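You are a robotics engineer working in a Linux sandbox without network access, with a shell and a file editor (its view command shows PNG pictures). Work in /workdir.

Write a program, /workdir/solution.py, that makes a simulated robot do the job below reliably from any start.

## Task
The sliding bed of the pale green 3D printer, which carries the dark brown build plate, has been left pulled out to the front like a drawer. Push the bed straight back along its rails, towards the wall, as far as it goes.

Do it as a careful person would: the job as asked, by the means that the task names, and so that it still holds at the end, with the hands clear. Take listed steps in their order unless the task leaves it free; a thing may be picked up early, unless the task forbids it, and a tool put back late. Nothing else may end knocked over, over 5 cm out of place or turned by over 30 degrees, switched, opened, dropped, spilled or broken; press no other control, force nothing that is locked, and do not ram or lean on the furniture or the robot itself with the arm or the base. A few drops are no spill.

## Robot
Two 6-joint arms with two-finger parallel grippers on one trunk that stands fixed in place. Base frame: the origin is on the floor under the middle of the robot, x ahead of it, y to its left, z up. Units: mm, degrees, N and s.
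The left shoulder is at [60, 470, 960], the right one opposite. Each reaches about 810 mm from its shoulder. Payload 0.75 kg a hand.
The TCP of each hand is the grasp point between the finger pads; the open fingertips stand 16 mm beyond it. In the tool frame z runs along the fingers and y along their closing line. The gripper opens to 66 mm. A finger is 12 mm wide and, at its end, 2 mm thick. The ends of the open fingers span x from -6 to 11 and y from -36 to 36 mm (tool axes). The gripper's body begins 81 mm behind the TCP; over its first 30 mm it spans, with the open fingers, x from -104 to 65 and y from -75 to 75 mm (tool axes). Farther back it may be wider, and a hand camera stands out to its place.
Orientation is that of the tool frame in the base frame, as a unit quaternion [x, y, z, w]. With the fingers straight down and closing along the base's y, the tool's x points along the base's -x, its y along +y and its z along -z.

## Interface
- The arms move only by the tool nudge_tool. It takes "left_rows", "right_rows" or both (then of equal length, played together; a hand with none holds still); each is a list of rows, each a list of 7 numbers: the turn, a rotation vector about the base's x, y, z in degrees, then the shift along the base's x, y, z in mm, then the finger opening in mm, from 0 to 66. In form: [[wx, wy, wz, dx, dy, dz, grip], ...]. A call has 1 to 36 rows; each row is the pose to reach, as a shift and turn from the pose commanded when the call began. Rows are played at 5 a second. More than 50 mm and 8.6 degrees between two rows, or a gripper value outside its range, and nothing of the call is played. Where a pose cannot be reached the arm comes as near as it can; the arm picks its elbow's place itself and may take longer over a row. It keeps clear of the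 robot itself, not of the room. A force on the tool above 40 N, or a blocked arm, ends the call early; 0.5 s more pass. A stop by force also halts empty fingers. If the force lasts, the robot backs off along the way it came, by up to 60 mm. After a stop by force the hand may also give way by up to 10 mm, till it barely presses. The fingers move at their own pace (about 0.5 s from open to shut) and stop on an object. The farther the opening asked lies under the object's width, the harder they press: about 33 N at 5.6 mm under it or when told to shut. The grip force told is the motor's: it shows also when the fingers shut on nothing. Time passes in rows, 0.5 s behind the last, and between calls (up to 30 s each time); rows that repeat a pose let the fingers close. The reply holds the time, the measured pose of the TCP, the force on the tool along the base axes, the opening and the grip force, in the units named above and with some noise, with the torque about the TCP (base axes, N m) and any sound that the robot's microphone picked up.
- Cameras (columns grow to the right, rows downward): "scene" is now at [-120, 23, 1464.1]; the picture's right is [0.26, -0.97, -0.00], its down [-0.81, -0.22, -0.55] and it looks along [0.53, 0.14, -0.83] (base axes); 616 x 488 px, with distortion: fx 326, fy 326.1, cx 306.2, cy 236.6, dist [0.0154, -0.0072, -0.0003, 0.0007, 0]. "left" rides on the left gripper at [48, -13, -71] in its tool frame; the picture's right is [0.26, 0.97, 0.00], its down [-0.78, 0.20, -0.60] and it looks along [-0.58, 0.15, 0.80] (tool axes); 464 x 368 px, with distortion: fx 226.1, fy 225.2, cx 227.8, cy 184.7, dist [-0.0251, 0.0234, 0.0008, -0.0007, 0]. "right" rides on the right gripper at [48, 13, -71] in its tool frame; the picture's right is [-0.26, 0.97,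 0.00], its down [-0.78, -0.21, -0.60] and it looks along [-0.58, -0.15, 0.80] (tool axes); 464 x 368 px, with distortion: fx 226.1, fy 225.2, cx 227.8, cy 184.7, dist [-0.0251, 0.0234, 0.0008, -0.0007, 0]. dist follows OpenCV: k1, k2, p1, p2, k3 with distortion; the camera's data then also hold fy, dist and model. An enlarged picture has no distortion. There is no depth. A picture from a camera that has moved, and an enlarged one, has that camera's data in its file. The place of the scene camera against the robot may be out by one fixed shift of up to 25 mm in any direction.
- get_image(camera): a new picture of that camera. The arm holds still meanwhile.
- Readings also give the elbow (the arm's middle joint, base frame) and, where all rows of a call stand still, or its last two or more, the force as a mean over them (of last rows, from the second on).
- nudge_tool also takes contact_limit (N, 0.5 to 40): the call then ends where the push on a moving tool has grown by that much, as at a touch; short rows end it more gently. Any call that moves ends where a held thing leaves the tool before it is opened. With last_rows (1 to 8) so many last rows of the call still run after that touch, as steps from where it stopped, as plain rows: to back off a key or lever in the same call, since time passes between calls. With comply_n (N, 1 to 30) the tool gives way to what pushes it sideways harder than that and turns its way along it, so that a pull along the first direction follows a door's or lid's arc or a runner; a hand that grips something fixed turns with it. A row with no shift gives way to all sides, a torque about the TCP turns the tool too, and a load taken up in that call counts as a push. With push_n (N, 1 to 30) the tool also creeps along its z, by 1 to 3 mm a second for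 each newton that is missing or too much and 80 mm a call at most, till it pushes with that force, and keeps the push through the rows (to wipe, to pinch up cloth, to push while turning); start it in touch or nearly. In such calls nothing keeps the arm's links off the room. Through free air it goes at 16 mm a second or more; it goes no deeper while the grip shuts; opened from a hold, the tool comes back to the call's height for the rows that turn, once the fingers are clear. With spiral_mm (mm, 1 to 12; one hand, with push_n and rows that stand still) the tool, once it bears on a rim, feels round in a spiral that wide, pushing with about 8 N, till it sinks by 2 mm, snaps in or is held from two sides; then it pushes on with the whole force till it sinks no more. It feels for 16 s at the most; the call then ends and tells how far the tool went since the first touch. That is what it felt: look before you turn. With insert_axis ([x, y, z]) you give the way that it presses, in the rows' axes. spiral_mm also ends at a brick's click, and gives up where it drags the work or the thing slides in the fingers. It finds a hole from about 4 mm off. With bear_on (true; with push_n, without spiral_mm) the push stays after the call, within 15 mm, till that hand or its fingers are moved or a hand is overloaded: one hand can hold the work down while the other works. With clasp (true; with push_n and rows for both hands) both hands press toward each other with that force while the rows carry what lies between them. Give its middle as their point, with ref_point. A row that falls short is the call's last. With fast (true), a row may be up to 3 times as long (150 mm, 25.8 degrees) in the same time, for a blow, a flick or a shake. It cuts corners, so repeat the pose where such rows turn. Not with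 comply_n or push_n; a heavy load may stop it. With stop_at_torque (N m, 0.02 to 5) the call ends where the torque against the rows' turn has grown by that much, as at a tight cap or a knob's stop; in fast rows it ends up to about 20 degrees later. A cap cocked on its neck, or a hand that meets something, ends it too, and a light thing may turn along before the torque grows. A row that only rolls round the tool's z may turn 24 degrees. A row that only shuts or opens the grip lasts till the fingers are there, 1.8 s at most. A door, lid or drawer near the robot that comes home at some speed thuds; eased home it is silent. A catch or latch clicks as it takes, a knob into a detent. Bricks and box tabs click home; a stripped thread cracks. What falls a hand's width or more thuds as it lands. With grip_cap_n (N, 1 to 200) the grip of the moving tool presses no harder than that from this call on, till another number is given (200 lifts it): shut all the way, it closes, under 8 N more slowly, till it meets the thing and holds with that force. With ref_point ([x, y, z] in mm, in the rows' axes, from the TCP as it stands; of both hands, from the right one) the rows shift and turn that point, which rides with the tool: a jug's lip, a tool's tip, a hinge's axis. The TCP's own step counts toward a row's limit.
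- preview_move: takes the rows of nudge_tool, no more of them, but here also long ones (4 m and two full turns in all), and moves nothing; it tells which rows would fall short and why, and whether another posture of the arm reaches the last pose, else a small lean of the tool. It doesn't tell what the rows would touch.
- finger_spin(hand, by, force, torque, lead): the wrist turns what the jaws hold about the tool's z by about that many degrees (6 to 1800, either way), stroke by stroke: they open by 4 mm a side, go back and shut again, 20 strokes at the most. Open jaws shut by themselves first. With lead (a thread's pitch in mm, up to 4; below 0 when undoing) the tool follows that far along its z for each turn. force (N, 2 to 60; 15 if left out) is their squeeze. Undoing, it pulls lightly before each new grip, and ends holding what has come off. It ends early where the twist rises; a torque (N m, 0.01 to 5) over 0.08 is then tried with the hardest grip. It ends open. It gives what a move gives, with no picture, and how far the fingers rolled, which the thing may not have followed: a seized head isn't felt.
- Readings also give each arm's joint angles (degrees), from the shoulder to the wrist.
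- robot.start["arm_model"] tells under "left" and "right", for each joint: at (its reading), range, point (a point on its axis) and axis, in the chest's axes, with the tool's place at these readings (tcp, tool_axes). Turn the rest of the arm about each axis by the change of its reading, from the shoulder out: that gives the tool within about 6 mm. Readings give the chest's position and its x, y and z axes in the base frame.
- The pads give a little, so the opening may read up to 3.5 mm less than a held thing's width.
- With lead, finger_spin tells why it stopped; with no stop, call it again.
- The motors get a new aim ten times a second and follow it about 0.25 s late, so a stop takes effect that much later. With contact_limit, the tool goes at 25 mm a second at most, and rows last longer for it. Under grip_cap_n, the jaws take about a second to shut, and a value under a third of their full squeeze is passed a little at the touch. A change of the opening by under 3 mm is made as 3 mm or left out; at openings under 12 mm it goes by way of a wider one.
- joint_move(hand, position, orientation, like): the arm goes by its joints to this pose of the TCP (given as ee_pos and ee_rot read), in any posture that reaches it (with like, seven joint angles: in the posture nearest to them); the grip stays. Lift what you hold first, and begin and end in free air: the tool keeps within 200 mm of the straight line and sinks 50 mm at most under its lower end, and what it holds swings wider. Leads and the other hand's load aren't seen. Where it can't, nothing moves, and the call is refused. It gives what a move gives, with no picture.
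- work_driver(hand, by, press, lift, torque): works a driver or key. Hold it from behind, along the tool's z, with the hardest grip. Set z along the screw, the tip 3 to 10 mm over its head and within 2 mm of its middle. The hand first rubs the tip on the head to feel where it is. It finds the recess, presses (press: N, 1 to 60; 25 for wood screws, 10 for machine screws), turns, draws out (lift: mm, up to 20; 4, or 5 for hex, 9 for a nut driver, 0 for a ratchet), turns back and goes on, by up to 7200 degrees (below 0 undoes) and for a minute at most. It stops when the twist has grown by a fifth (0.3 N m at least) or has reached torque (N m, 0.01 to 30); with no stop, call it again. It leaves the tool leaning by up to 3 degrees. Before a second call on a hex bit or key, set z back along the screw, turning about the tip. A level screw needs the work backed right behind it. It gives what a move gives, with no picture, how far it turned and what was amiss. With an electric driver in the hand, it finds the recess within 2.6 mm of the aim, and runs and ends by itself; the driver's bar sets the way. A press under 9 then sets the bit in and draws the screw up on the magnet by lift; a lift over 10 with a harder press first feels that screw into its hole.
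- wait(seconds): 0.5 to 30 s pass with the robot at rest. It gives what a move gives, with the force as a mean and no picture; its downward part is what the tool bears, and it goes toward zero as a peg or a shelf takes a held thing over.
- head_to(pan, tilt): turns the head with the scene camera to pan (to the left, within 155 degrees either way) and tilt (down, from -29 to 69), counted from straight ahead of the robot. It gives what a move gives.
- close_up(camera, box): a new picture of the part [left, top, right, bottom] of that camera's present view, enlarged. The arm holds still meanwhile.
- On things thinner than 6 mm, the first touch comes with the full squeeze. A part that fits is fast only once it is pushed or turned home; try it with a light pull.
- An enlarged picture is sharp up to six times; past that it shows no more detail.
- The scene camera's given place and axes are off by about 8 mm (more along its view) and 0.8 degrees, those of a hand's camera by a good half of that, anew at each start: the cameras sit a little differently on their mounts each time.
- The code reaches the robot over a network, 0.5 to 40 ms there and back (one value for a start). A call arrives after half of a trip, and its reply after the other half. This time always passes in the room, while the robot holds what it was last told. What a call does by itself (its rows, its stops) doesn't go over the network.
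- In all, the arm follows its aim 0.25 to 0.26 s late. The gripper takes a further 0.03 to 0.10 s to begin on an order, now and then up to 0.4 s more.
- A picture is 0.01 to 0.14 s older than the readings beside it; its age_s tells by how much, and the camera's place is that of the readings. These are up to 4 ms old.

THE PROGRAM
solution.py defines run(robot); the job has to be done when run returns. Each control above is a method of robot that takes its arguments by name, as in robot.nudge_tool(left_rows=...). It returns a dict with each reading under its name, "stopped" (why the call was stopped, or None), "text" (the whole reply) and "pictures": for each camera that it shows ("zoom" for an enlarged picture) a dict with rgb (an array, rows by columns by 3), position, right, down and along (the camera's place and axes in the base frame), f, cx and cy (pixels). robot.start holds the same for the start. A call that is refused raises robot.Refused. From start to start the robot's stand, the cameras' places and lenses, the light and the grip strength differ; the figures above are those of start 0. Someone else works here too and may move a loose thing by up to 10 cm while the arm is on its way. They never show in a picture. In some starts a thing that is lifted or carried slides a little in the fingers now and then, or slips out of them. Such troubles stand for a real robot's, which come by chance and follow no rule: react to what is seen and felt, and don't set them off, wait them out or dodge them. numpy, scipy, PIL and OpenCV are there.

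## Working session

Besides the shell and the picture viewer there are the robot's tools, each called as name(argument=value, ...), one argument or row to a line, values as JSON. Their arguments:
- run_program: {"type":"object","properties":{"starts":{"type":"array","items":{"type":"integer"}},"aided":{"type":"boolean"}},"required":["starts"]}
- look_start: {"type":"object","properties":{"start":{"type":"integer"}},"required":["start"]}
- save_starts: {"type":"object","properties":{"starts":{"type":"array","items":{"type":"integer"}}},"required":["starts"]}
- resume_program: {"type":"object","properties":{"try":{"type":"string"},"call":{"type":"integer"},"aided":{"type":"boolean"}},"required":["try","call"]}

Start 0 reads:
time: 0.0
left_ee_pos: [330.7, 125.5, 999.4]
left_ee_rot: [0.001, 1.0, 0.004, -0.004]
left_contact_force: [0.7, -1.2, 0.5]
left_moment: [-0.03, -0.04, 0.02]
left_grip_width: 65.9
left_grip_force: 0.0
left_joint angles: [51.8, 16.5, 0.0, 79.6, 0.0, 84.6, 51.6]
left_elbow: [148.0, 357.9, 1231.0]
right_ee_pos: [279.3, -133.7, 1065.3]
right_ee_rot: [0.094, 0.995, -0.013, -0.004]
right_contact_force: [1.0, -4.0, 0.0]
right_moment: [0.79, 0.21, -0.67]
right_grip_width: 65.9
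right_grip_force: 0.0
right_joint angles: [57.1, 9.3, 0.0, 77.2, -0.3, 95.0, 67.8]
right_elbow: [118.0, -379.9, 1245.8]
chest position: [0.1, -0.3, 959.9]
chest axes: [[1.0, 0.0, 0.0], [0.0, 1.0, 0.0002], [0.0, -0.0002, 1.0]]
head pan, tilt: [15.0, 56.6]
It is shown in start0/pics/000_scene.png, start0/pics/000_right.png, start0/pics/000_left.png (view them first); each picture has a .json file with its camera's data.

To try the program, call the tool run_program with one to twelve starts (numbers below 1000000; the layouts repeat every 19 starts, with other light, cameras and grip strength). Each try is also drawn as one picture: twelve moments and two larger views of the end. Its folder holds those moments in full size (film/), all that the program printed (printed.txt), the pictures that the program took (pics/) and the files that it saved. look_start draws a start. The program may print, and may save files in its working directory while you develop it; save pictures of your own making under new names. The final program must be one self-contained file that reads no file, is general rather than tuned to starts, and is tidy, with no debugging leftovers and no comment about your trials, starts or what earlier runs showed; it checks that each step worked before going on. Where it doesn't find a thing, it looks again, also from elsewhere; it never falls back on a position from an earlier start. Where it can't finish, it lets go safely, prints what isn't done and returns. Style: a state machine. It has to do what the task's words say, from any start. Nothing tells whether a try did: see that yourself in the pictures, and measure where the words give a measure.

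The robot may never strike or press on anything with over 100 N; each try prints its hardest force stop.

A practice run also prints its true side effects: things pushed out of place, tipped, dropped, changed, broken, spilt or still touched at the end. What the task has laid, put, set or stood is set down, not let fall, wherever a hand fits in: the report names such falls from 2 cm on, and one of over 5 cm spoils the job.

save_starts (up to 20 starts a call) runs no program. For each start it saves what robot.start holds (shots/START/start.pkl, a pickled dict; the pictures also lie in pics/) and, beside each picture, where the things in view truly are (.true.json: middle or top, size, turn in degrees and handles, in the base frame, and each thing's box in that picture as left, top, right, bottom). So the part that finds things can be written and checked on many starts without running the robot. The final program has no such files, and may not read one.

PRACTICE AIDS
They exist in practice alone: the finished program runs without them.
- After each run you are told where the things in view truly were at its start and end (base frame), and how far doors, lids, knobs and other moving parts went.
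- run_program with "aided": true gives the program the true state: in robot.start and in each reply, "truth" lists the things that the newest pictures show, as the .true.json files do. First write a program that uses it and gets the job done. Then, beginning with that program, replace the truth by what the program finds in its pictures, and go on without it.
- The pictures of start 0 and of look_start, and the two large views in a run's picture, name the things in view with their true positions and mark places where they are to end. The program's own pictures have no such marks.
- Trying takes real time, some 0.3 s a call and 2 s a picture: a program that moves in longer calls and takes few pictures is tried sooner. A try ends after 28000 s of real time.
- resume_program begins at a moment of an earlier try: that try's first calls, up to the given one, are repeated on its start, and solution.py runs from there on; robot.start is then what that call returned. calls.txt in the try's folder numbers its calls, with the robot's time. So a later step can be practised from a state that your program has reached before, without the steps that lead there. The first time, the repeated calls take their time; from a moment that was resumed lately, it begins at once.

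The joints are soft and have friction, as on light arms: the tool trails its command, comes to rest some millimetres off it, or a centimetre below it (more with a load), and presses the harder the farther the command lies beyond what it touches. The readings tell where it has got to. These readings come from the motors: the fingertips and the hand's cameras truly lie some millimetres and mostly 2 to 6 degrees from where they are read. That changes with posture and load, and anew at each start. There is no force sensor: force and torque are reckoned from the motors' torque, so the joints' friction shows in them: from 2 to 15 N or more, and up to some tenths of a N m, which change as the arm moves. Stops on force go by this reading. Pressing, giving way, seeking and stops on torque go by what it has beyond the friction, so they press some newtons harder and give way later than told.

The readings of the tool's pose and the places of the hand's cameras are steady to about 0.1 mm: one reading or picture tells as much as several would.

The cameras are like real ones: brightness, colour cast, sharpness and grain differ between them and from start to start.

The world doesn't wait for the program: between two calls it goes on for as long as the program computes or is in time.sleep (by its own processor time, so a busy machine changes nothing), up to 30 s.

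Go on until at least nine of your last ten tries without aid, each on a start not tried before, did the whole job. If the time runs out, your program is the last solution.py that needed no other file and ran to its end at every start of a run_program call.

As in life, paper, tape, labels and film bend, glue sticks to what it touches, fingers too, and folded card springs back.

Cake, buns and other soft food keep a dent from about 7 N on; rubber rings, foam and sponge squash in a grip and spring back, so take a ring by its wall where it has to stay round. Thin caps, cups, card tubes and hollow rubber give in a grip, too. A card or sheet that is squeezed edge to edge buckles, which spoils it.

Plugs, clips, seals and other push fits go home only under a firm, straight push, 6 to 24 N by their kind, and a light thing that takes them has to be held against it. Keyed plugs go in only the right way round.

```bash
cd /workdir; ls -laR . | head -50; cat start0/pics/*.json
```

```text
.:
total 16
drwxr-xr-x  4 agent agent 4096 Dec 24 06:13 .
drwxr-xr-x 22 root  root  4096 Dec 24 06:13 ..
drwxr-xr-x  2 agent agent 4096 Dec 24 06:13 pics
drwxr-xr-x  3 agent agent 4096 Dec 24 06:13 start0

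./pics:
total 8
drwxr-xr-x 2 agent agent 4096 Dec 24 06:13 .
drwxr-xr-x 4 agent agent 4096 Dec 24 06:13 ..

./start0:
total 12
drwxr-xr-x 3 agent agent 4096 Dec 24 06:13 .
drwxr-xr-x 4 agent agent 4096 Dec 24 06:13 ..
drwxr-xr-x 2 agent agent 4096 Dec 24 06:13 pics

./start0/pics:
total 948
drwxr-xr-x 2 agent agent   4096 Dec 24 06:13 .
drwxr-xr-x 3 agent agent   4096 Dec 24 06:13 ..
-rw-r--r-- 1 agent agent    273 Jan  1  1970 000_left.json
-rw-r--r-- 1 agent agent 191565 Jan  1  1970 000_left.png
-rw-r--r-- 1 agent agent    273 Jan  1  1970 000_right.json
-rw-r--r-- 1 agent agent 289973 Jan  1  1970 000_right.png
-rw-r--r-- 1 agent agent    278 Jan  1  1970 000_scene.json
-rw-r--r-- 1 agent agent 465998 Jan  1  1970 000_scene.png
{"position": [282.2, 112.3, 1069.5], "right": [-0.2541, 0.9671, 0.0093], "down": [0.7799, 0.1993, 0.5934], "along": [0.572, 0.158, -0.8049], "f": 226.1, "cx": 227.8, "cy": 184.7, "fy": 225.2, "dist": [-0.0251, 0.0234, 0.0008, -0.0007, 0], "model": "radial", "age_s": 0.031}{"position": [235.0, -110.4, 1135.5], "right": [0.432, 0.9014, -0.0277], "down": [0.7289, -0.3309, 0.5993], "along": [0.5311, -0.279, -0.8], "f": 226.1, "cx": 227.8, "cy": 184.7, "fy": 225.2, "dist": [-0.0251, 0.0234, 0.0008, -0.0007, 0], "model": "radial", "age_s": 0.036}{"position": [-120.0, 23.0, 1464.1], "right": [0.2587, -0.966, -0.0002], "down": [-0.8063, -0.2158, -0.5507], "along": [0.5319, 0.1426, -0.8347], "f": 326.0, "cx": 306.2, "cy": 236.6, "fy": 326.1, "dist": [0.0154, -0.0072, -0.0003, 0.0007, 0], "model": "radial", "age_s": 0.039}
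```

View /workdir/start0/pics/000_scene.png

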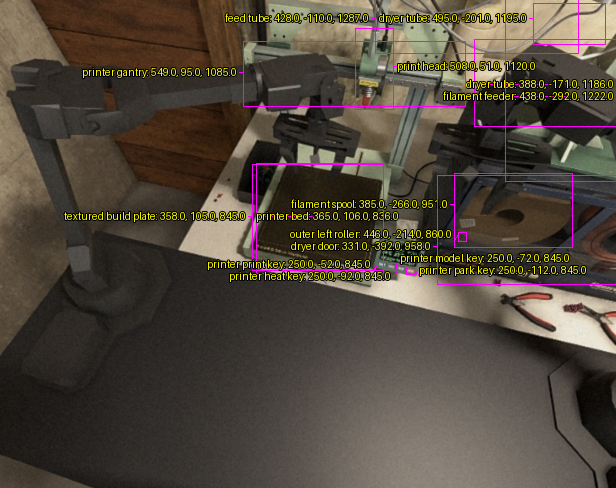

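View /workdir/start0/pics/000_right.png

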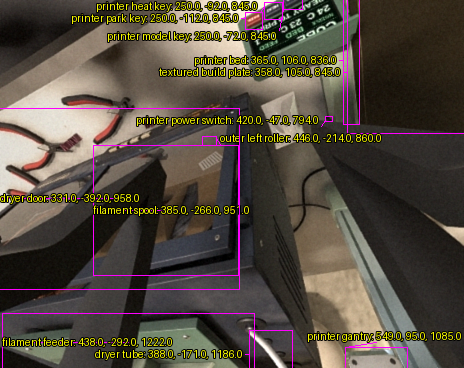

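View /workdir/start0/pics/000_left.png

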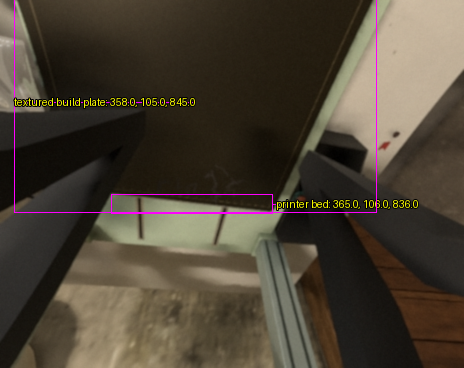

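save_starts(
  starts=[0,1,2,3,4,5,6,7,8,9,10,11,12,13,14,15,16,17,18],
)

```text
shots/0: start.pkl, pics/000_scene.true.json, pics/000_right.true.json, pics/000_left.true.json
shots/1: start.pkl, pics/000_scene.true.json, pics/000_right.true.json, pics/000_left.true.json
shots/2: start.pkl, pics/000_scene.true.json, pics/000_right.true.json, pics/000_left.true.json
start 3: the simulator could not run this start; take another
shots/4: start.pkl, pics/000_scene.true.json, pics/000_right.true.json, pics/000_left.true.json
shots/5: start.pkl, pics/000_scene.true.json, pics/000_right.true.json, pics/000_left.true.json
shots/6: start.pkl, pics/000_scene.true.json, pics/000_right.true.json, pics/000_left.true.json
shots/7: start.pkl, pics/000_scene.true.json, pics/000_right.true.json, pics/000_left.true.json
shots/8: start.pkl, pics/000_scene.true.json, pics/000_right.true.json, pics/000_left.true.json
shots/9: start.pkl, pics/000_scene.true.json, pics/000_right.true.json, pics/000_left.true.json
shots/10: start.pkl, pics/000_scene.true.json, pics/000_right.true.json, pics/000_left.true.json
shots/11: start.pkl, pics/000_scene.true.json, pics/000_right.true.json, pics/000_left.true.json
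shots/12: start.pkl, pics/000_scene.true.json, pics/000_right.true.json, pics/000_left.true.json
shots/13: start.pkl, pics/000_scene.true.json, pics/000_right.true.json, pics/000_left.true.json
shots/14: start.pkl, pics/000_scene.true.json, pics/000_right.true.json, pics/000_left.true.json
start 15: the simulator could not run this start; take another
shots/16: start.pkl, pics/000_scene.true.json, pics/000_right.true.json, pics/000_left.true.json
shots/17: start.pkl, pics/000_scene.true.json, pics/000_right.true.json, pics/000_left.true.json
shots/18: start.pkl, pics/000_scene.true.json, pics/000_right.true.json, pics/000_left.true.json
```

```bash
cd /workdir; ls shots/0/pics; cat shots/0/pics/000_scene.true.json; python3 -c "
import pickle
d=pickle.load(open('shots/0/start.pkl','rb'))
for k,v in d.items():
    if k=='pictures':
        for c,p in v.items(): print(c,{a:(b if a!='rgb' else b.shape) for a,b in p.items()})
    else: print(k,':',v)
"; nproc; python3 -c "import cv2,scipy,numpy; print(cv2.__version__,scipy.__version__,numpy.__version__)"; pip list 2>/dev/null
```

```text
000_left.json
000_left.png
000_left.true.json
000_right.json
000_right.png
000_right.true.json
000_scene.json
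000_scene.png
000_scene.true.json
{"time_s": 0.0, "things": [{"name": "printer bed", "centre": [365.0, 106.0, 836.0], "handles": [[223.0, 10.0, 840.0]], "moves": "slides", "axis": [1.0, 0.0, 0.0], "now": -50.0, "shut_open": [-50.0, 160.0], "box": [256, 163, 383, 273]}, {"name": "textured build plate", "centre": [358.0, 105.0, 845.0], "size": [258.0, 280.0, 1.0], "yaw": -90.0, "tilt": 0, "foot_top_z": [844.0, 845.0], "box": [252, 164, 383, 270]}, {"name": "dryer tube", "centre": [388.0, -171.0, 1186.0], "corners": [[394.0, -118.0, 1166.0], [392.0, -118.0, 1176.0], [374.0, -252.0, 1284.0], [374.0, -252.0, 1284.0]], "top_z": 1284.0, "box": [474, 39, 627, 126]}, {"name": "filament spool", "centre": [385.0, -266.0, 951.0], "size": [195.0, 195.0, 64.0], "yaw": -90.0, "tilt": 90, "foot_top_z": [853.0, 1048.0], "box": [454, 173, 572, 247]}, {"name": "printer park key", "centre": [250.0, -112.0, 845.0], "handles": [[249.0, -112.0, 847.0]], "moves": "slides", "axis": [0.82, 0.0, -0.57], "now": -0.0, "shut_open": [0.0, 2.0], "box": [406, 267, 415, 274]}, {"name": "print head", "centre": [508.0, 51.0, 1120.0], "handles": [[480.0, 54.0, 1130.0]], "moves": "slides", "axis": [0.0, -1.0, 0.0], "now": -0.0, "shut_open": [-180.0, 75.0], "box": [355, 28, 393, 109]}, {"name": "printer heat key", "centre": [250.0, -92.0, 845.0], "handles": [[249.0, -92.0, 847.0]], "moves": "slides", "axis": [0.82, 0.0, -0.57], "now": -0.0, "shut_open": [0.0, 2.0], "box": [397, 265, 405, 271]}, {"name": "printer model key", "centre": [250.0, -72.0, 845.0], "handles": [[249.0, -72.0, 847.0]], "moves": "slides", "axis": [0.82, 0.0, -0.57], "now": -0.0, "shut_open": [0.0, 2.0], "box": [387, 263, 396, 269]}, {"name": "printer gantry", "centre": [549.0, 95.0, 1085.0], "moves": "slides", "axis": [0.0, 0.0, 1.0], "now":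 200.0, "shut_open": [0.0, 210.0], "box": [243, 41, 465, 106]}, {"name": "printer print key", "centre": [250.0, -52.0, 845.0], "handles": [[249.0, -52.0, 847.0]], "moves": "slides", "axis": [0.82, 0.0, -0.57], "now": -0.0, "shut_open": [0.0, 2.0], "box": [377, 261, 387, 267]}, {"name": "dryer tube", "centre": [495.0, -201.0, 1195.0], "corners": [[521.0, -201.0, 1191.0], [510.0, -175.0, 1095.0], [424.0, -220.0, 1290.0], [424.0, -220.0, 1290.0]], "top_z": 1290.0, "box": [533, 3, 605, 44]}, {"name": "feed tube", "centre": [428.0, -110.0, 1287.0], "corners": [[485.0, 56.0, 1196.0], [457.0, 47.0, 1267.0], [367.0, -252.0, 1349.0], [459.0, -195.0, 1358.0]], "top_z": 1391.0, "box": [375, -18, 578, 53]}, {"name": "filament feeder", "centre": [438.0, -292.0, 1222.0], "size": [192.0, 177.0, 307.0], "yaw": -94.0, "tilt": 0, "foot_top_z": [1069.0, 1376.0], "box": [505, -18, 627, 181]}, {"name": "outer left roller", "centre": [446.0, -214.0, 860.0], "moves": "turns", "axis": [1.0, 0.0, 0.0], "pivot": [346.0, -214.0, 860.0], "now": -0.6, "shut_open": [0.0, 360.0], "box": [458, 232, 466, 241]}, {"name": "dryer door", "centre": [331.0, -392.0, 958.0], "handles": [[304.0, -592.0, 967.0]], "moves": "turns", "axis": [0.0, 0.0, -1.0], "pivot": [330.0, -157.0, 960.0], "now": 0.0, "shut_open": [0.0, 92.0], "box": [437, 175, 627, 284]}, {"name": "printer power switch", "centre": [420.0, -47.0, 794.0], "handles": [[421.0, -50.0, 794.0]], "moves": "turns", "axis": [0.0, 0.0, 1.0], "pivot": [420.0, -45.0, 794.0], "now": 14.0, "shut_open": [-14.0, 14.0]}]}stopped : None
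text : time: 0.0
left_ee_pos: [330.7, 125.5, 999.4]
left_ee_rot: [0.001, 1.0, 0.004, -0.004]
left_contact_force: [0.7, -1.2, 0.5]
left_moment: [-0.03, -0.04, 0.02]
left_grip_width: 65.9
left_grip_force: 0.0
left_joint angles: [51.8, 16.5, 0.0, 79.6, 0.0, 84.6, 51.6]
left_elbow: [148.0, 357.9, 1231.0]
right_ee_pos: [279.3, -133.7, 1065.3]
right_ee_rot: [0.094, 0.995, -0.013, -0.004]
right_contact_force: [1.0, -4.0, 0.0]
right_moment: [0.79, 0.21, -0.67]
right_grip_width: 65.9
right_grip_force: 0.0
right_joint angles: [57.1, 9.3, 0.0, 77.2, -0.3, 95.0, 67.8]
right_elbow: [118.0, -379.9, 1245.8]
chest position: [0.1, -0.3, 959.9]
chest axes: [[1.0, 0.0, 0.0], [0.0, 1.0, 0.0002], [0.0, -0.0002, 1.0]]
head pan, tilt: [15.0, 56.6]
time : 0.0
left_ee_pos : [330.7, 125.5, 999.4]
left_ee_rot : [0.001, 1.0, 0.004, -0.004]
left_contact_force : [0.7, -1.2, 0.5]
left_moment : [-0.03, -0.04, 0.02]
left_grip_width : 65.9
left_grip_force : 0.0
left_joint angles : [51.8, 16.5, 0.0, 79.6, 0.0, 84.6, 51.6]
left_elbow : [148.0, 357.9, 1231.0]
right_ee_pos : [279.3, -133.7, 1065.3]
right_ee_rot : [0.094, 0.995, -0.013, -0.004]
right_contact_force : [1.0, -4.0, 0.0]
right_moment : [0.79, 0.21, -0.67]
right_grip_width : 65.9
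right_grip_force : 0.0
right_joint angles : [57.1, 9.3, 0.0, 77.2, -0.3, 95.0, 67.8]
right_elbow : [118.0, -379.9, 1245.8]
chest position : [0.1, -0.3, 959.9]
chest axes : [[1.0, 0.0, 0.0], [0.0, 1.0, 0.0002], [0.0, -0.0002, 1.0]]
head pan, tilt : [15.0, 56.6]
scene {'position': array([-120. ,   23. , 1464.1]), 'right': array([ 2.587e-01, -9.660e-01, -2.000e-04]), 'down': array([-0.8063, -0.2158, -0.5507]), 'along': array([ 0.5319,  0.1426, -0.8347]), 'f': 326.0, 'cx': 306.2, 'cy': 236.6, 'fy': 326.1, 'dist': array([ 0.0154, -0.0072, -0.0003,  0.0007,  0.    ]), 'model': 'radial', 'age_s': 0.039, 'rgb': (488, 616, 3)}
right {'position': array([ 235. , -110.4, 1135.5]), 'right': array([ 0.432 ,  0.9014, -0.0277]), 'down': array([ 0.7289, -0.3309,  0.5993]), 'along': array([ 0.5311, -0.279 , -0.8   ]), 'f': 226.1, 'cx': 227.8, 'cy': 184.7, 'fy': 225.2, 'dist': array([-0.0251,  0.0234,  0.0008, -0.0007,  0.    ]), 'model': 'radial', 'age_s': 0.036, 'rgb': (368, 464, 3)}
left {'position': array([ 282.2,  112.3, 1069.5]), 'right': array([-0.2541,  0.9671,  0.0093]), 'down': array([0.7799, 0.1993, 0.5934]), 'along': array([ 0.572 ,  0.158 , -0.8049]), 'f': 226.1, 'cx': 227.8, 'cy': 184.7, 'fy': 225.2, 'dist': array([-0.0251,  0.0234,  0.0008, -0.0007,  0.    ]), 'model': 'radial', 'age_s': 0.031, 'rgb': (368, 464, 3)}
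arm_model : {'left': {'at': [51.83, 16.5, 0.0, 79.56, 0.02, 84.62, 51.65], 'range': [[-175.0, 175.0], [-104.0, 70.0], [0.0, 0.0], [2.0, 178.0], [-175.0, 175.0], [-105.0, 126.0], [-175.0, 175.0]], 'point': [[60.0, 470.2, -48.2], [60.0, 470.2, -0.1], [60.0, 470.2, -0.1], [147.9, 358.4, 270.7], [270.8, 202.0, 249.6], [332.3, 123.9, 239.0], [331.5, 124.8, 134.3]], 'axis': [[0.0, -0.0002, -1.0], [0.7862, 0.618, -0.0001], [0.0, 0.0, 0.0], [0.7862, 0.618, -0.0001], [-0.6145, 0.7818, 0.1054], [0.7862, 0.618, -0.0005], [0.0077, -0.0089, 0.9999]], 'slides': [False, False, False, False, False, False, False], 'tcp': [330.8, 125.6, 39.3], 'tool_axes': [[-1.0, 0.0023, 0.0069], [0.0024, 1.0, 0.0089], [-0.0069, 0.0089, -0.9999]]}, 'right': {'at': [57.06, 9.28, 0.0, 77.22, -0.29, 95.03, 67.79], 'range': [[-175.0, 175.0], [-104.0, 70.0], [0.0, 0.0], [2.0, 178.0], [-175.0, 175.0], [-105.0, 126.0], [-175.0, 175.0]], 'point': [[60.0, -469.8, -47.9], [60.0, -469.8, 0.1], [60.0, -469.8, 0.1], [118.2, -379.8, 286.6], [226.8, -212.3, 298.8], [281.1, -128.5, 304.8], [280.0, -131.2, 200.1]], 'axis': [[0.0, 0.0002, 1.0], [-0.8392, 0.5438, -0.0002], [0.0, 0.0, 0.0], [-0.8392, 0.5438, -0.0002], [0.5428, 0.8377, 0.0609], [-0.839, 0.5441, -0.0052], [-0.0102, -0.0253, -0.9996]], 'slides': [False, False, False, False, False, False, False], 'tcp': [279.1, -133.6, 105.2], 'tool_axes': [[-0.9823, 0.1874, 0.0044], [0.1873, 0.9819, -0.0267], [-0.0094, -0.0254, -0.9996]]}}
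2
4.12.0 1.16.1 2.3.5
```

```bash
cd /workdir; mkdir -p viz; cat > mont.py <<'E'
import sys,cv2,numpy as np
def mont(files,out,cols=3,scale=1.0,labels=None):
    ims=[]
    for i,f in enumerate(files):
        im=cv2.imread(f) if isinstance(f,str) else f.copy()
        if scale!=1: im=cv2.resize(im,None,fx=scale,fy=scale,interpolation=cv2.INTER_AREA if scale<1 else cv2.INTER_CUBIC)
        cv2.putText(im,str(labels[i]) if labels else (f if isinstance(f,str) else ''),(5,18),0,0.55,(0,255,255),1)
        ims.append(im)
    h=max(i.shape[0] for i in ims);w=max(i.shape[1] for i in ims)
    rows=(len(ims)+cols-1)//cols
    M=np.zeros((rows*h,cols*w,3),np.uint8)
    for k,i in enumerate(ims): M[k//cols*h:k//cols*h+i.shape[0],k%cols*w:k%cols*w+i.shape[1]]=i
    cv2.imwrite(out,M)
E
python3 -c "
from mont import *
S=[0,1,2,4,5,6,7,8,9,10,11,12,13,14,16,17,18]
for j in range(3):
    s=S[j*6:j*6+6]
    mont([f'shots/{k}/pics/000_scene.png' for k in s],f'viz/m{j}.png',labels=s)
"
python3 - <<'E'
import json,pickle
for k in [0,1,2,4,5,6,7,8,9,10,11,12,13,14,16,17,18]:
    d=pickle.load(open(f'/workdir/shots/{k}/start.pkl','rb'))
    print(k,d['left_ee_pos'],d['right_ee_pos'],d.get('head pan, tilt'),d['pictures']['scene']['position'],d['chest position'])
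E
```

```text
0 [330.7, 125.5, 999.4] [279.3, -133.7, 1065.3] [15.0, 56.6] [-120.    23.  1464.1] [0.1, -0.3, 959.9]
1 [337.0, 107.5, 998.4] [286.5, -153.6, 1086.9] [1.8, 54.0] [-112.8    2.4 1468.3] [0.3, -0.3, 959.9]
2 [269.6, 107.2, 1076.4] [329.9, -127.6, 999.1] [8.2, 45.9] [-102.9   15.1 1482.2] [-0.0, 0.1, 959.9]
4 [333.4, 119.4, 998.9] [253.0, -140.9, 1031.8] [7.2, 48.2] [-105.5   12.7 1478.2] [-0.1, -0.0, 960.1]
5 [307.9, 174.9, 1120.1] [362.1, -120.0, 1043.9] [-2.9, 56.1] [-116.6   -4.9 1464.7] [-0.3, -0.1, 959.9]
6 [313.8, 164.2, 1084.4] [294.6, -118.9, 1006.4] [23.8, 54.0] [-121.2   37.6 1468.2] [-0.2, -0.3, 960.1]
7 [271.7, 103.9, 1063.7] [319.1, -179.3, 1055.3] [-1.2, 65.1] [-131.6   -1.9 1451.8] [-0.1, -0.3, 960.1]
8 [323.5, 144.5, 1043.8] [316.5, -159.4, 999.7] [28.8, 46.0] [-114.9   50.7 1482.1] [0.0, 0.0, 960.0]
9 [331.5, 125.0, 1047.4] [294.8, -159.9, 1065.9] [-1.4, 56.2] [-116.5   -2.9 1464.7] [-0.1, -0.5, 960.2]
10 [325.0, 141.4, 1028.6] [336.0, -109.9, 998.0] [22.4, 60.4] [-129.6   31.9 1458.3] [-0.0, -0.0, 959.9]
11 [347.0, 72.4, 1023.4] [255.9, -136.1, 1000.0] [-2.8, 55.0] [-114.6   -4.4 1466.6] [-0.1, -0.0, 960.0]
12 [268.1, 111.3, 1069.7] [278.3, -81.7, 1054.1] [7.0, 59.7] [-122.8   10.4 1459.3] [0.0, -0.0, 960.2]
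13 [346.9, 72.0, 997.1] [282.3, -152.0, 1073.1] [-7.6, 52.5] [-111.5  -13.  1470.6] [-0.1, -0.2, 960.2]
14 [328.2, 132.6, 998.8] [325.0, -139.0, 1021.3] [4.5, 52.2] [-110.6    7.7 1471.2] [-0.0, 0.0, 960.0]
16 [273.4, 97.9, 1076.7] [315.9, -160.0, 1070.7] [0.2, 54.7] [-1.141e+02  4.000e-01  1.467e+03] [-0.1, -0.1, 959.9]
17 [273.1, 97.9, 1056.9] [289.6, -215.8, 1121.8] [3.4, 52.9] [-111.3    5.3 1470.1] [0.2, -0.0, 959.9]
18 [363.0, 208.7, 1044.2] [356.6, -111.0, 1024.2] [9.3, 44.5] [-101.7   17.  1484.8] [-0.1, -0.3, 960.2]
```

View /workdir/viz/m0.png

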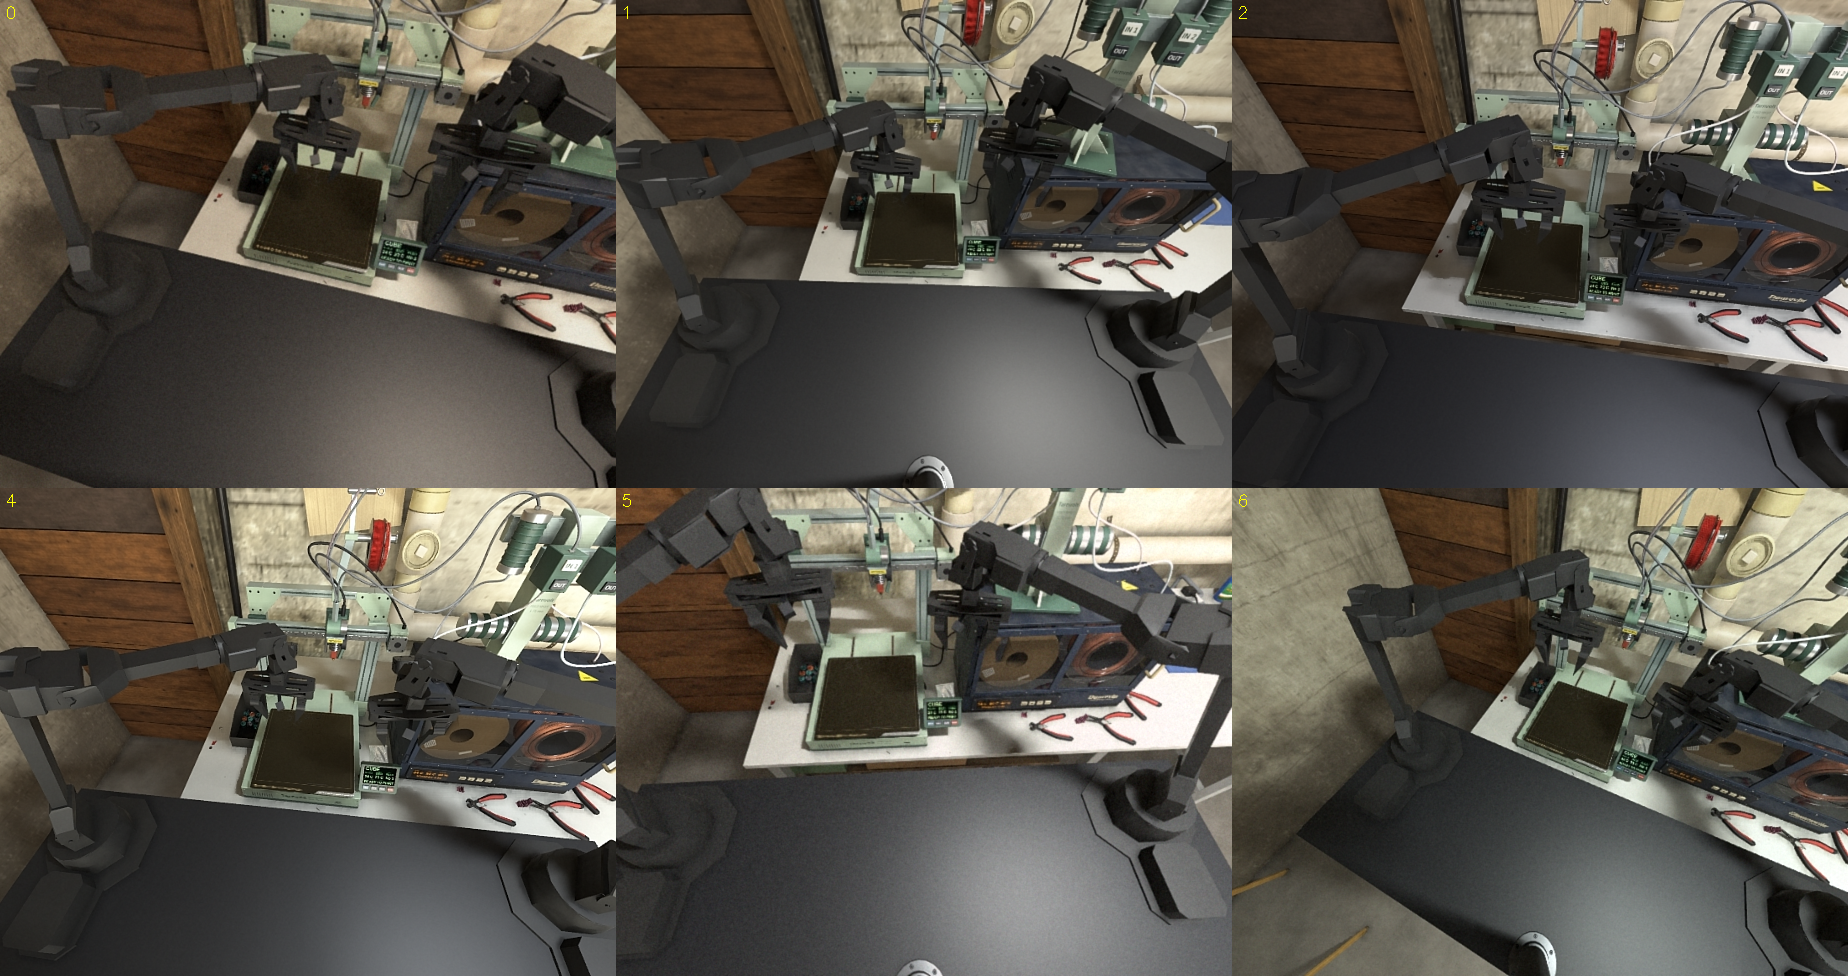

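View /workdir/viz/m1.png

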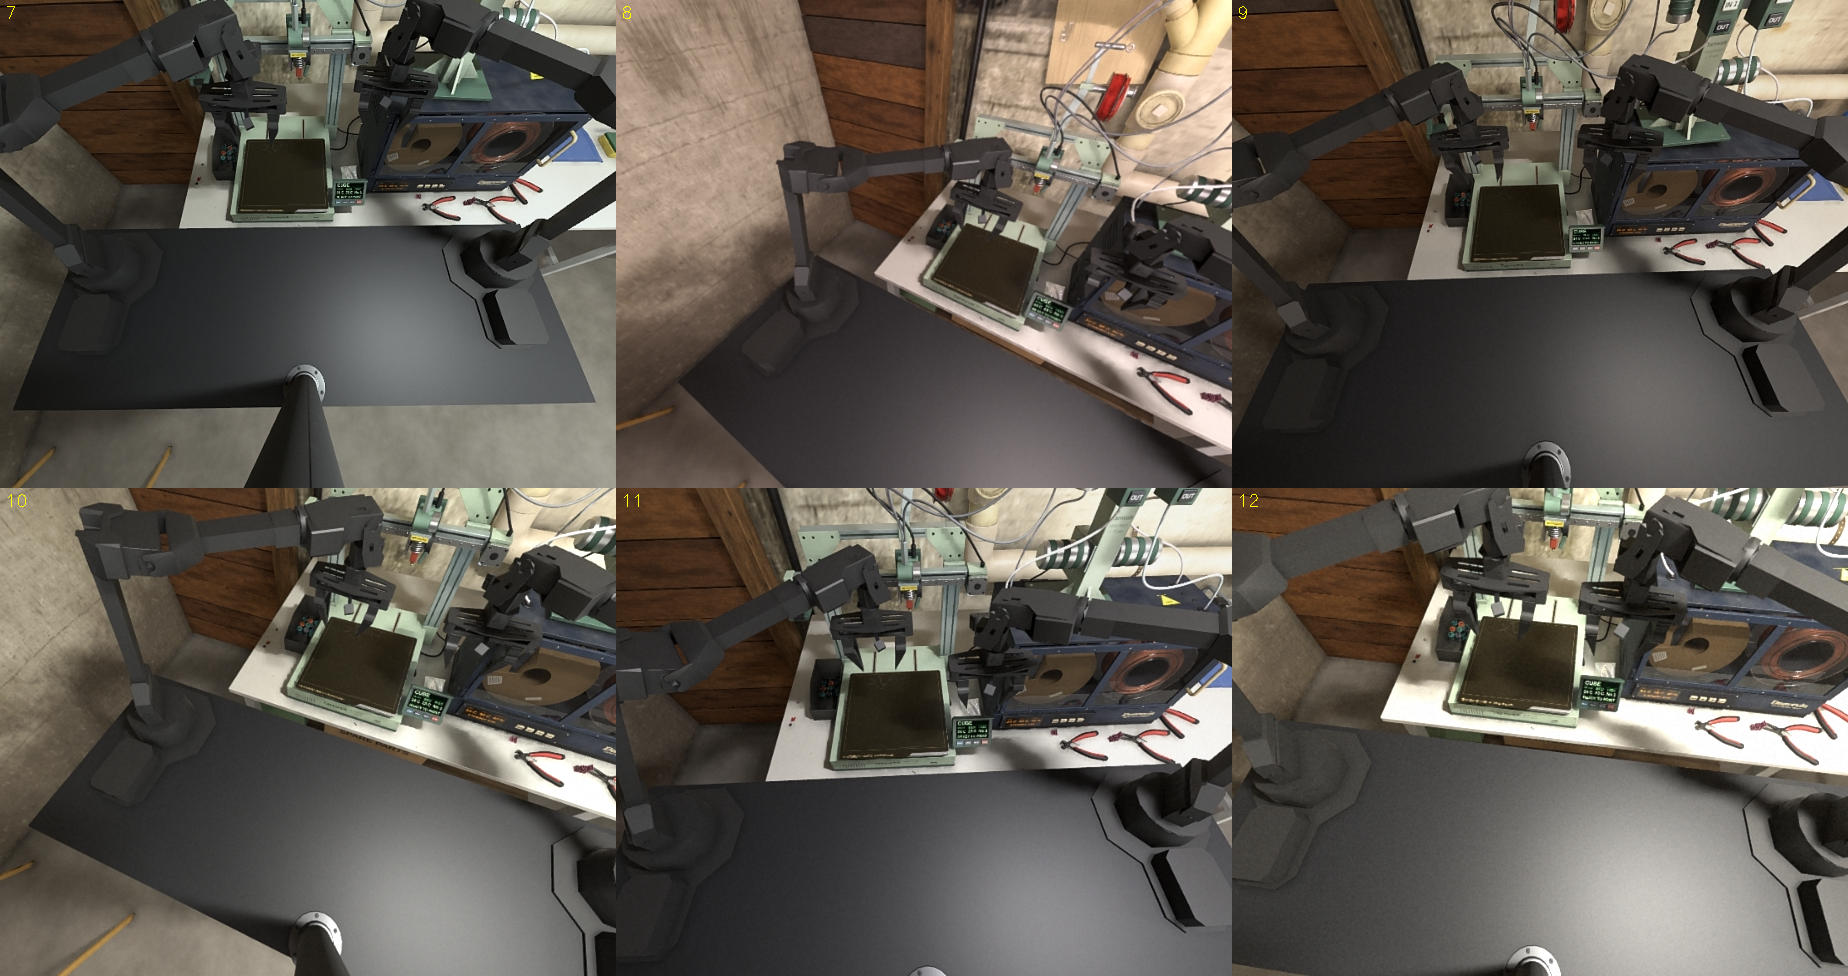

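View /workdir/viz/m2.png

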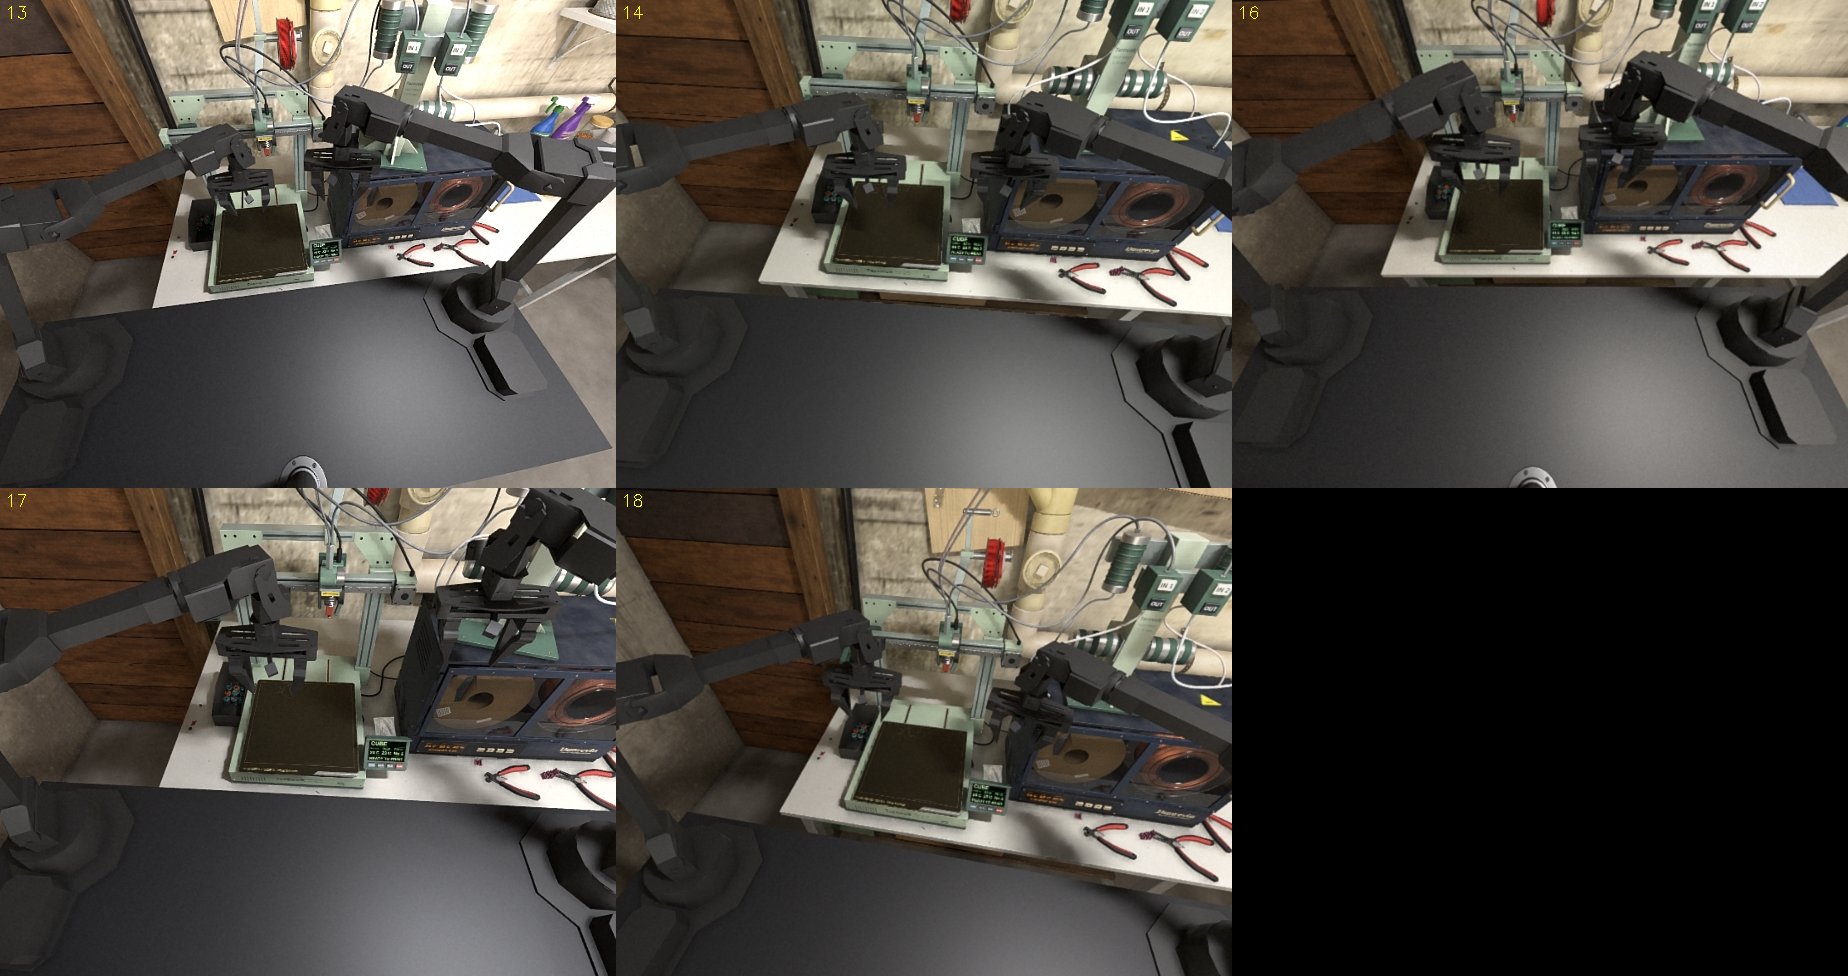

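```bash
cd /workdir; python3 - <<'E'
import json,pickle
for k in [0,1,2,4,5,6,7,8,9,10,11,12,13,14,16,17,18]:
    T={}
    for c in ['scene','left','right']:
        for t in json.load(open(f'/workdir/shots/{k}/pics/000_{c}.true.json'))['things']: T[t['name']]=t
    b=T.get('printer bed');p=T.get('textured build plate')
    print(k,'bed',b['centre'],b['handles'],b['axis'],b['now'],b['shut_open'],'plate',p and (p['centre'],p['size'],p['yaw']),'gantry',T.get('printer gantry',{}).get('centre'),T.get('printer gantry',{}).get('now'),'head',T.get('print head',{}).get('centre'), T.get('printer print key',{}).get('centre'))
    print('    ',[n for n in T if not n.startswith('printer')])
E
```

```text
0 bed [365.0, 106.0, 836.0] [[223.0, 10.0, 840.0]] [1.0, 0.0, 0.0] -50.0 [-50.0, 160.0] plate ([358.0, 105.0, 845.0], [258.0, 280.0, 1.0], -90.0) gantry [549.0, 95.0, 1085.0] 200.0 head [508.0, 51.0, 1120.0] [250.0, -52.0, 845.0]
     ['textured build plate', 'dryer tube', 'filament spool', 'print head', 'feed tube', 'filament feeder', 'outer left roller', 'dryer door']
1 bed [365.0, 56.0, 836.0] [[223.0, -40.0, 840.0]] [1.0, 0.0, 0.0] -50.0 [-50.0, 160.0] plate ([358.0, 55.0, 845.0], [258.0, 280.0, 1.0], -90.0) gantry [549.0, 45.0, 1085.0] 200.0 head [508.0, 1.0, 1120.0] [250.0, -103.0, 845.0]
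     ['dryer tube', 'textured build plate', 'filament spool', 'print head', 'feed tube', 'left unload key', 'filament feeder', 'left feed key']
2 bed [415.0, 106.0, 836.0] [[273.0, 10.0, 840.0]] [1.0, 0.0, 0.0] -50.0 [-50.0, 160.0] plate ([408.0, 105.0, 845.0], [258.0, 280.0, 1.0], -90.0) gantry None None head None [300.0, -53.0, 845.0]
     ['filament spool', 'filament offcut', 'dryer tube', 'outer left roller', 'small zip bag', 'textured build plate', 'dryer run key', 'left feeder spindle', 'dryer door', 'dryer plus key']
4 bed [365.0, 56.0, 836.0] [[223.0, -40.0, 840.0]] [1.0, 0.0, 0.0] -50.0 [-50.0, 160.0] plate ([358.0, 55.0, 845.0], [258.0, 280.0, 1.0], -90.0) gantry [549.0, 45.0, 1085.0] 200.0 head [508.0, 1.0, 1120.0] [250.0, -102.0, 845.0]
     ['textured build plate', 'dryer tube', 'filament offcut', 'filament spool', 'print head', 'left feeder spindle', 'outer left roller', 'purge curl']
5 bed [415.0, 106.0, 836.0] [[273.0, 10.0, 840.0]] [1.0, 0.0, 0.0] -50.0 [-50.0, 160.0] plate None gantry None None head [558.0, 51.0, 1119.0] [300.0, -53.0, 845.0]
     ['dryer tube', 'filament spool', 'left feeder spindle', 'outer left roller', 'feed tube', 'print head', 'filament feeder', 'dryer door', 'left unload key']
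6 bed [365.0, 106.0, 836.0] [[223.0, 10.0, 840.0]] [1.0, 0.0, 0.0] -50.0 [-50.0, 160.0] plate ([358.0, 105.0, 845.0], [258.0, 280.0, 1.0], -90.0) gantry [549.0, 95.0, 1085.0] 200.0 head [508.0, 51.0, 1120.0] [250.0, -53.0, 845.0]
     ['filament spool', 'dryer tube', 'print head', 'outer left roller', 'textured build plate', 'left feeder spindle', 'small zip bag', 'dryer run key', 'dryer door']
7 bed [365.0, 56.0, 836.0] [[223.0, -40.0, 840.0]] [1.0, 0.0, 0.0] -50.0 [-50.0, 160.0] plate ([358.0, 55.0, 845.0], [258.0, 280.0, 1.0], -90.0) gantry [549.0, 45.0, 1085.0] 200.0 head [508.0, 1.0, 1119.0] [250.0, -103.0, 845.0]
     ['dryer tube', 'filament spool', 'textured build plate', 'outer left roller', 'feed tube', 'print head', 'filament feeder', 'dryer door', 'right feeder spindle']
8 bed [415.0, 106.0, 836.0] [[273.0, 10.0, 840.0]] [1.0, 0.0, 0.0] -50.0 [-50.0, 160.0] plate ([408.0, 105.0, 845.0], [258.0, 280.0, 1.0], -90.0) gantry None None head [558.0, 51.0, 1120.0] [300.0, -52.0, 845.0]
     ['filament spool', 'textured build plate', 'filament offcut', 'dryer tube', 'outer left roller', 'dryer run key', 'dryer door', 'print head', 'dryer plus key', 'left feeder spindle']
9 bed [365.0, 56.0, 836.0] [[223.0, -40.0, 840.0]] [1.0, 0.0, 0.0] -50.0 [-50.0, 160.0] plate ([358.0, 55.0, 845.0], [258.0, 280.0, 1.0], -90.0) gantry [549.0, 45.0, 1085.0] 200.0 head [508.0, 1.0, 1119.0] None
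     ['dryer tube', 'filament spool', 'textured build plate', 'print head', 'feed tube', 'left unload key', 'outer left roller', 'filament feeder', 'left feed key']
10 bed [415.0, 106.0, 836.0] [[273.0, 10.0, 840.0]] [1.0, 0.0, 0.0] -50.0 [-50.0, 160.0] plate ([408.0, 105.0, 845.0], [258.0, 280.0, 1.0], -90.0) gantry [599.0, 95.0, 1085.0] 200.0 head [558.0, 51.0, 1120.0] [300.0, -52.0, 845.0]
     ['filament spool', 'textured build plate', 'filament offcut', 'dryer tube', 'outer left roller', 'small zip bag', 'print head', 'left feeder spindle', 'dryer run key']
11 bed [365.0, 56.0, 836.0] [[223.0, -40.0, 840.0]] [1.0, 0.0, 0.0] -50.0 [-50.0, 160.0] plate ([358.0, 55.0, 845.0], [258.0, 280.0, 1.0], -90.0) gantry [549.0, 45.0, 1085.0] 200.0 head [508.0, 1.0, 1120.0] [250.0, -103.0, 845.0]
     ['textured build plate', 'filament offcut', 'print head', 'filament spool', 'dryer tube', 'outer left roller', 'small zip bag', 'filament snippet', 'left feeder spindle']
12 bed [415.0, 106.0, 836.0] [[273.0, 10.0, 840.0]] [1.0, 0.0, 0.0] -50.0 [-50.0, 160.0] plate ([408.0, 105.0, 845.0], [258.0, 280.0, 1.0], -90.0) gantry [599.0, 95.0, 1085.0] 200.0 head [558.0, 51.0, 1120.0] [300.0, -53.0, 845.0]
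     ['dryer tube', 'textured build plate', 'filament spool', 'left feeder spindle', 'print head', 'feed tube', 'outer left roller', 'small zip bag']
13 bed [365.0, 56.0, 836.0] [[223.0, -40.0, 840.0]] [1.0, 0.0, 0.0] -50.0 [-50.0, 160.0] plate ([358.0, 55.0, 845.0], [258.0, 280.0, 1.0], -90.0) gantry [549.0, 45.0, 1085.0] 200.0 head [508.0, 1.0, 1119.0] [250.0, -102.0, 845.0]
     ['textured build plate', 'dryer tube', 'print head', 'filament spool', 'feed tube', 'left unload key', 'filament feeder', 'left feed key', 'right feeder spindle']
14 bed [415.0, 106.0, 836.0] [[273.0, 10.0, 840.0]] [1.0, 0.0, 0.0] -50.0 [-50.0, 160.0] plate ([408.0, 105.0, 845.0], [258.0, 280.0, 1.0], -90.0) gantry None None head [558.0, 51.0, 1120.0] [300.0, -53.0, 845.0]
     ['textured build plate', 'filament spool', 'dryer tube', 'outer left roller', 'left feeder spindle', 'dryer door', 'dryer run key', 'print head', 'small zip bag']
16 bed [415.0, 106.0, 836.0] [[273.0, 10.0, 840.0]] [1.0, 0.0, 0.0] -50.0 [-50.0, 160.0] plate ([408.0, 105.0, 845.0], [258.0, 280.0, 1.0], -90.0) gantry None None head None [300.0, -52.0, 845.0]
     ['dryer tube', 'filament spool', 'left unload key', 'dryer door', 'textured build plate', 'filament feeder', 'feed tube', 'outer left roller', 'left feed key']
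17 bed [365.0, 56.0, 836.0] [[223.0, -40.0, 840.0]] [1.0, 0.0, 0.0] -50.0 [-50.0, 160.0] plate ([358.0, 55.0, 845.0], [258.0, 280.0, 1.0], -90.0) gantry None None head [508.0, 1.0, 1120.0] None
     ['dryer tube', 'left feeder spindle', 'filament feeder', 'left feed key', 'filament spool', 'right unload key', 'right feeder spindle', 'feed tube', 'textured build plate', 'print head', 'dryer door']
18 bed [415.0, 106.0, 836.0] [[273.0, 10.0, 840.0]] [1.0, 0.0, 0.0] -50.0 [-50.0, 160.0] plate ([408.0, 105.0, 845.0], [258.0, 280.0, 1.0], -90.0) gantry [599.0, 95.0, 1085.0] 200.0 head [558.0, 51.0, 1120.0] [300.0, -52.0, 845.0]
     ['filament spool', 'dryer tube', 'textured build plate', 'outer left roller', 'left feeder spindle', 'print head', 'small zip bag', 'dryer door']
```

```bash
cd /workdir; cat > solution.py <<'E'
import numpy as np
def proj(p,X):
    d=np.array(X)-p['position']; z=d@p['along']
    return p['cx']+p['f']*(d@p['right'])/z, p['cy']+p['f']*(d@p['down'])/z
def run(robot):
    s=robot.start
    bed=[t for t in s['truth'] if t['name']=='printer bed'][0]
    print(bed)
    c=np.array(bed['centre'])
    r=robot.head_to(pan=8,tilt=50)
    print(r['text']); print(r.keys())
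    p=robot.get_image(camera='scene')['pictures']['scene']
    for X,h in [(c,100),(c+[-130,0,0],80),(c+[-130,-90,0],40),(c+[-130,90,0],40),(c+[-130,0,0],40)]:
        u,v=proj(p,X)
        r=robot.close_up(camera='scene',box=[int(u-h),int(v-h*.8),int(u+h),int(v+h*.8)])
        print({k:(v if k!='rgb' else v.shape) for k,v in r['pictures']['zoom'].items()})
E
```

```text
(no output)
```

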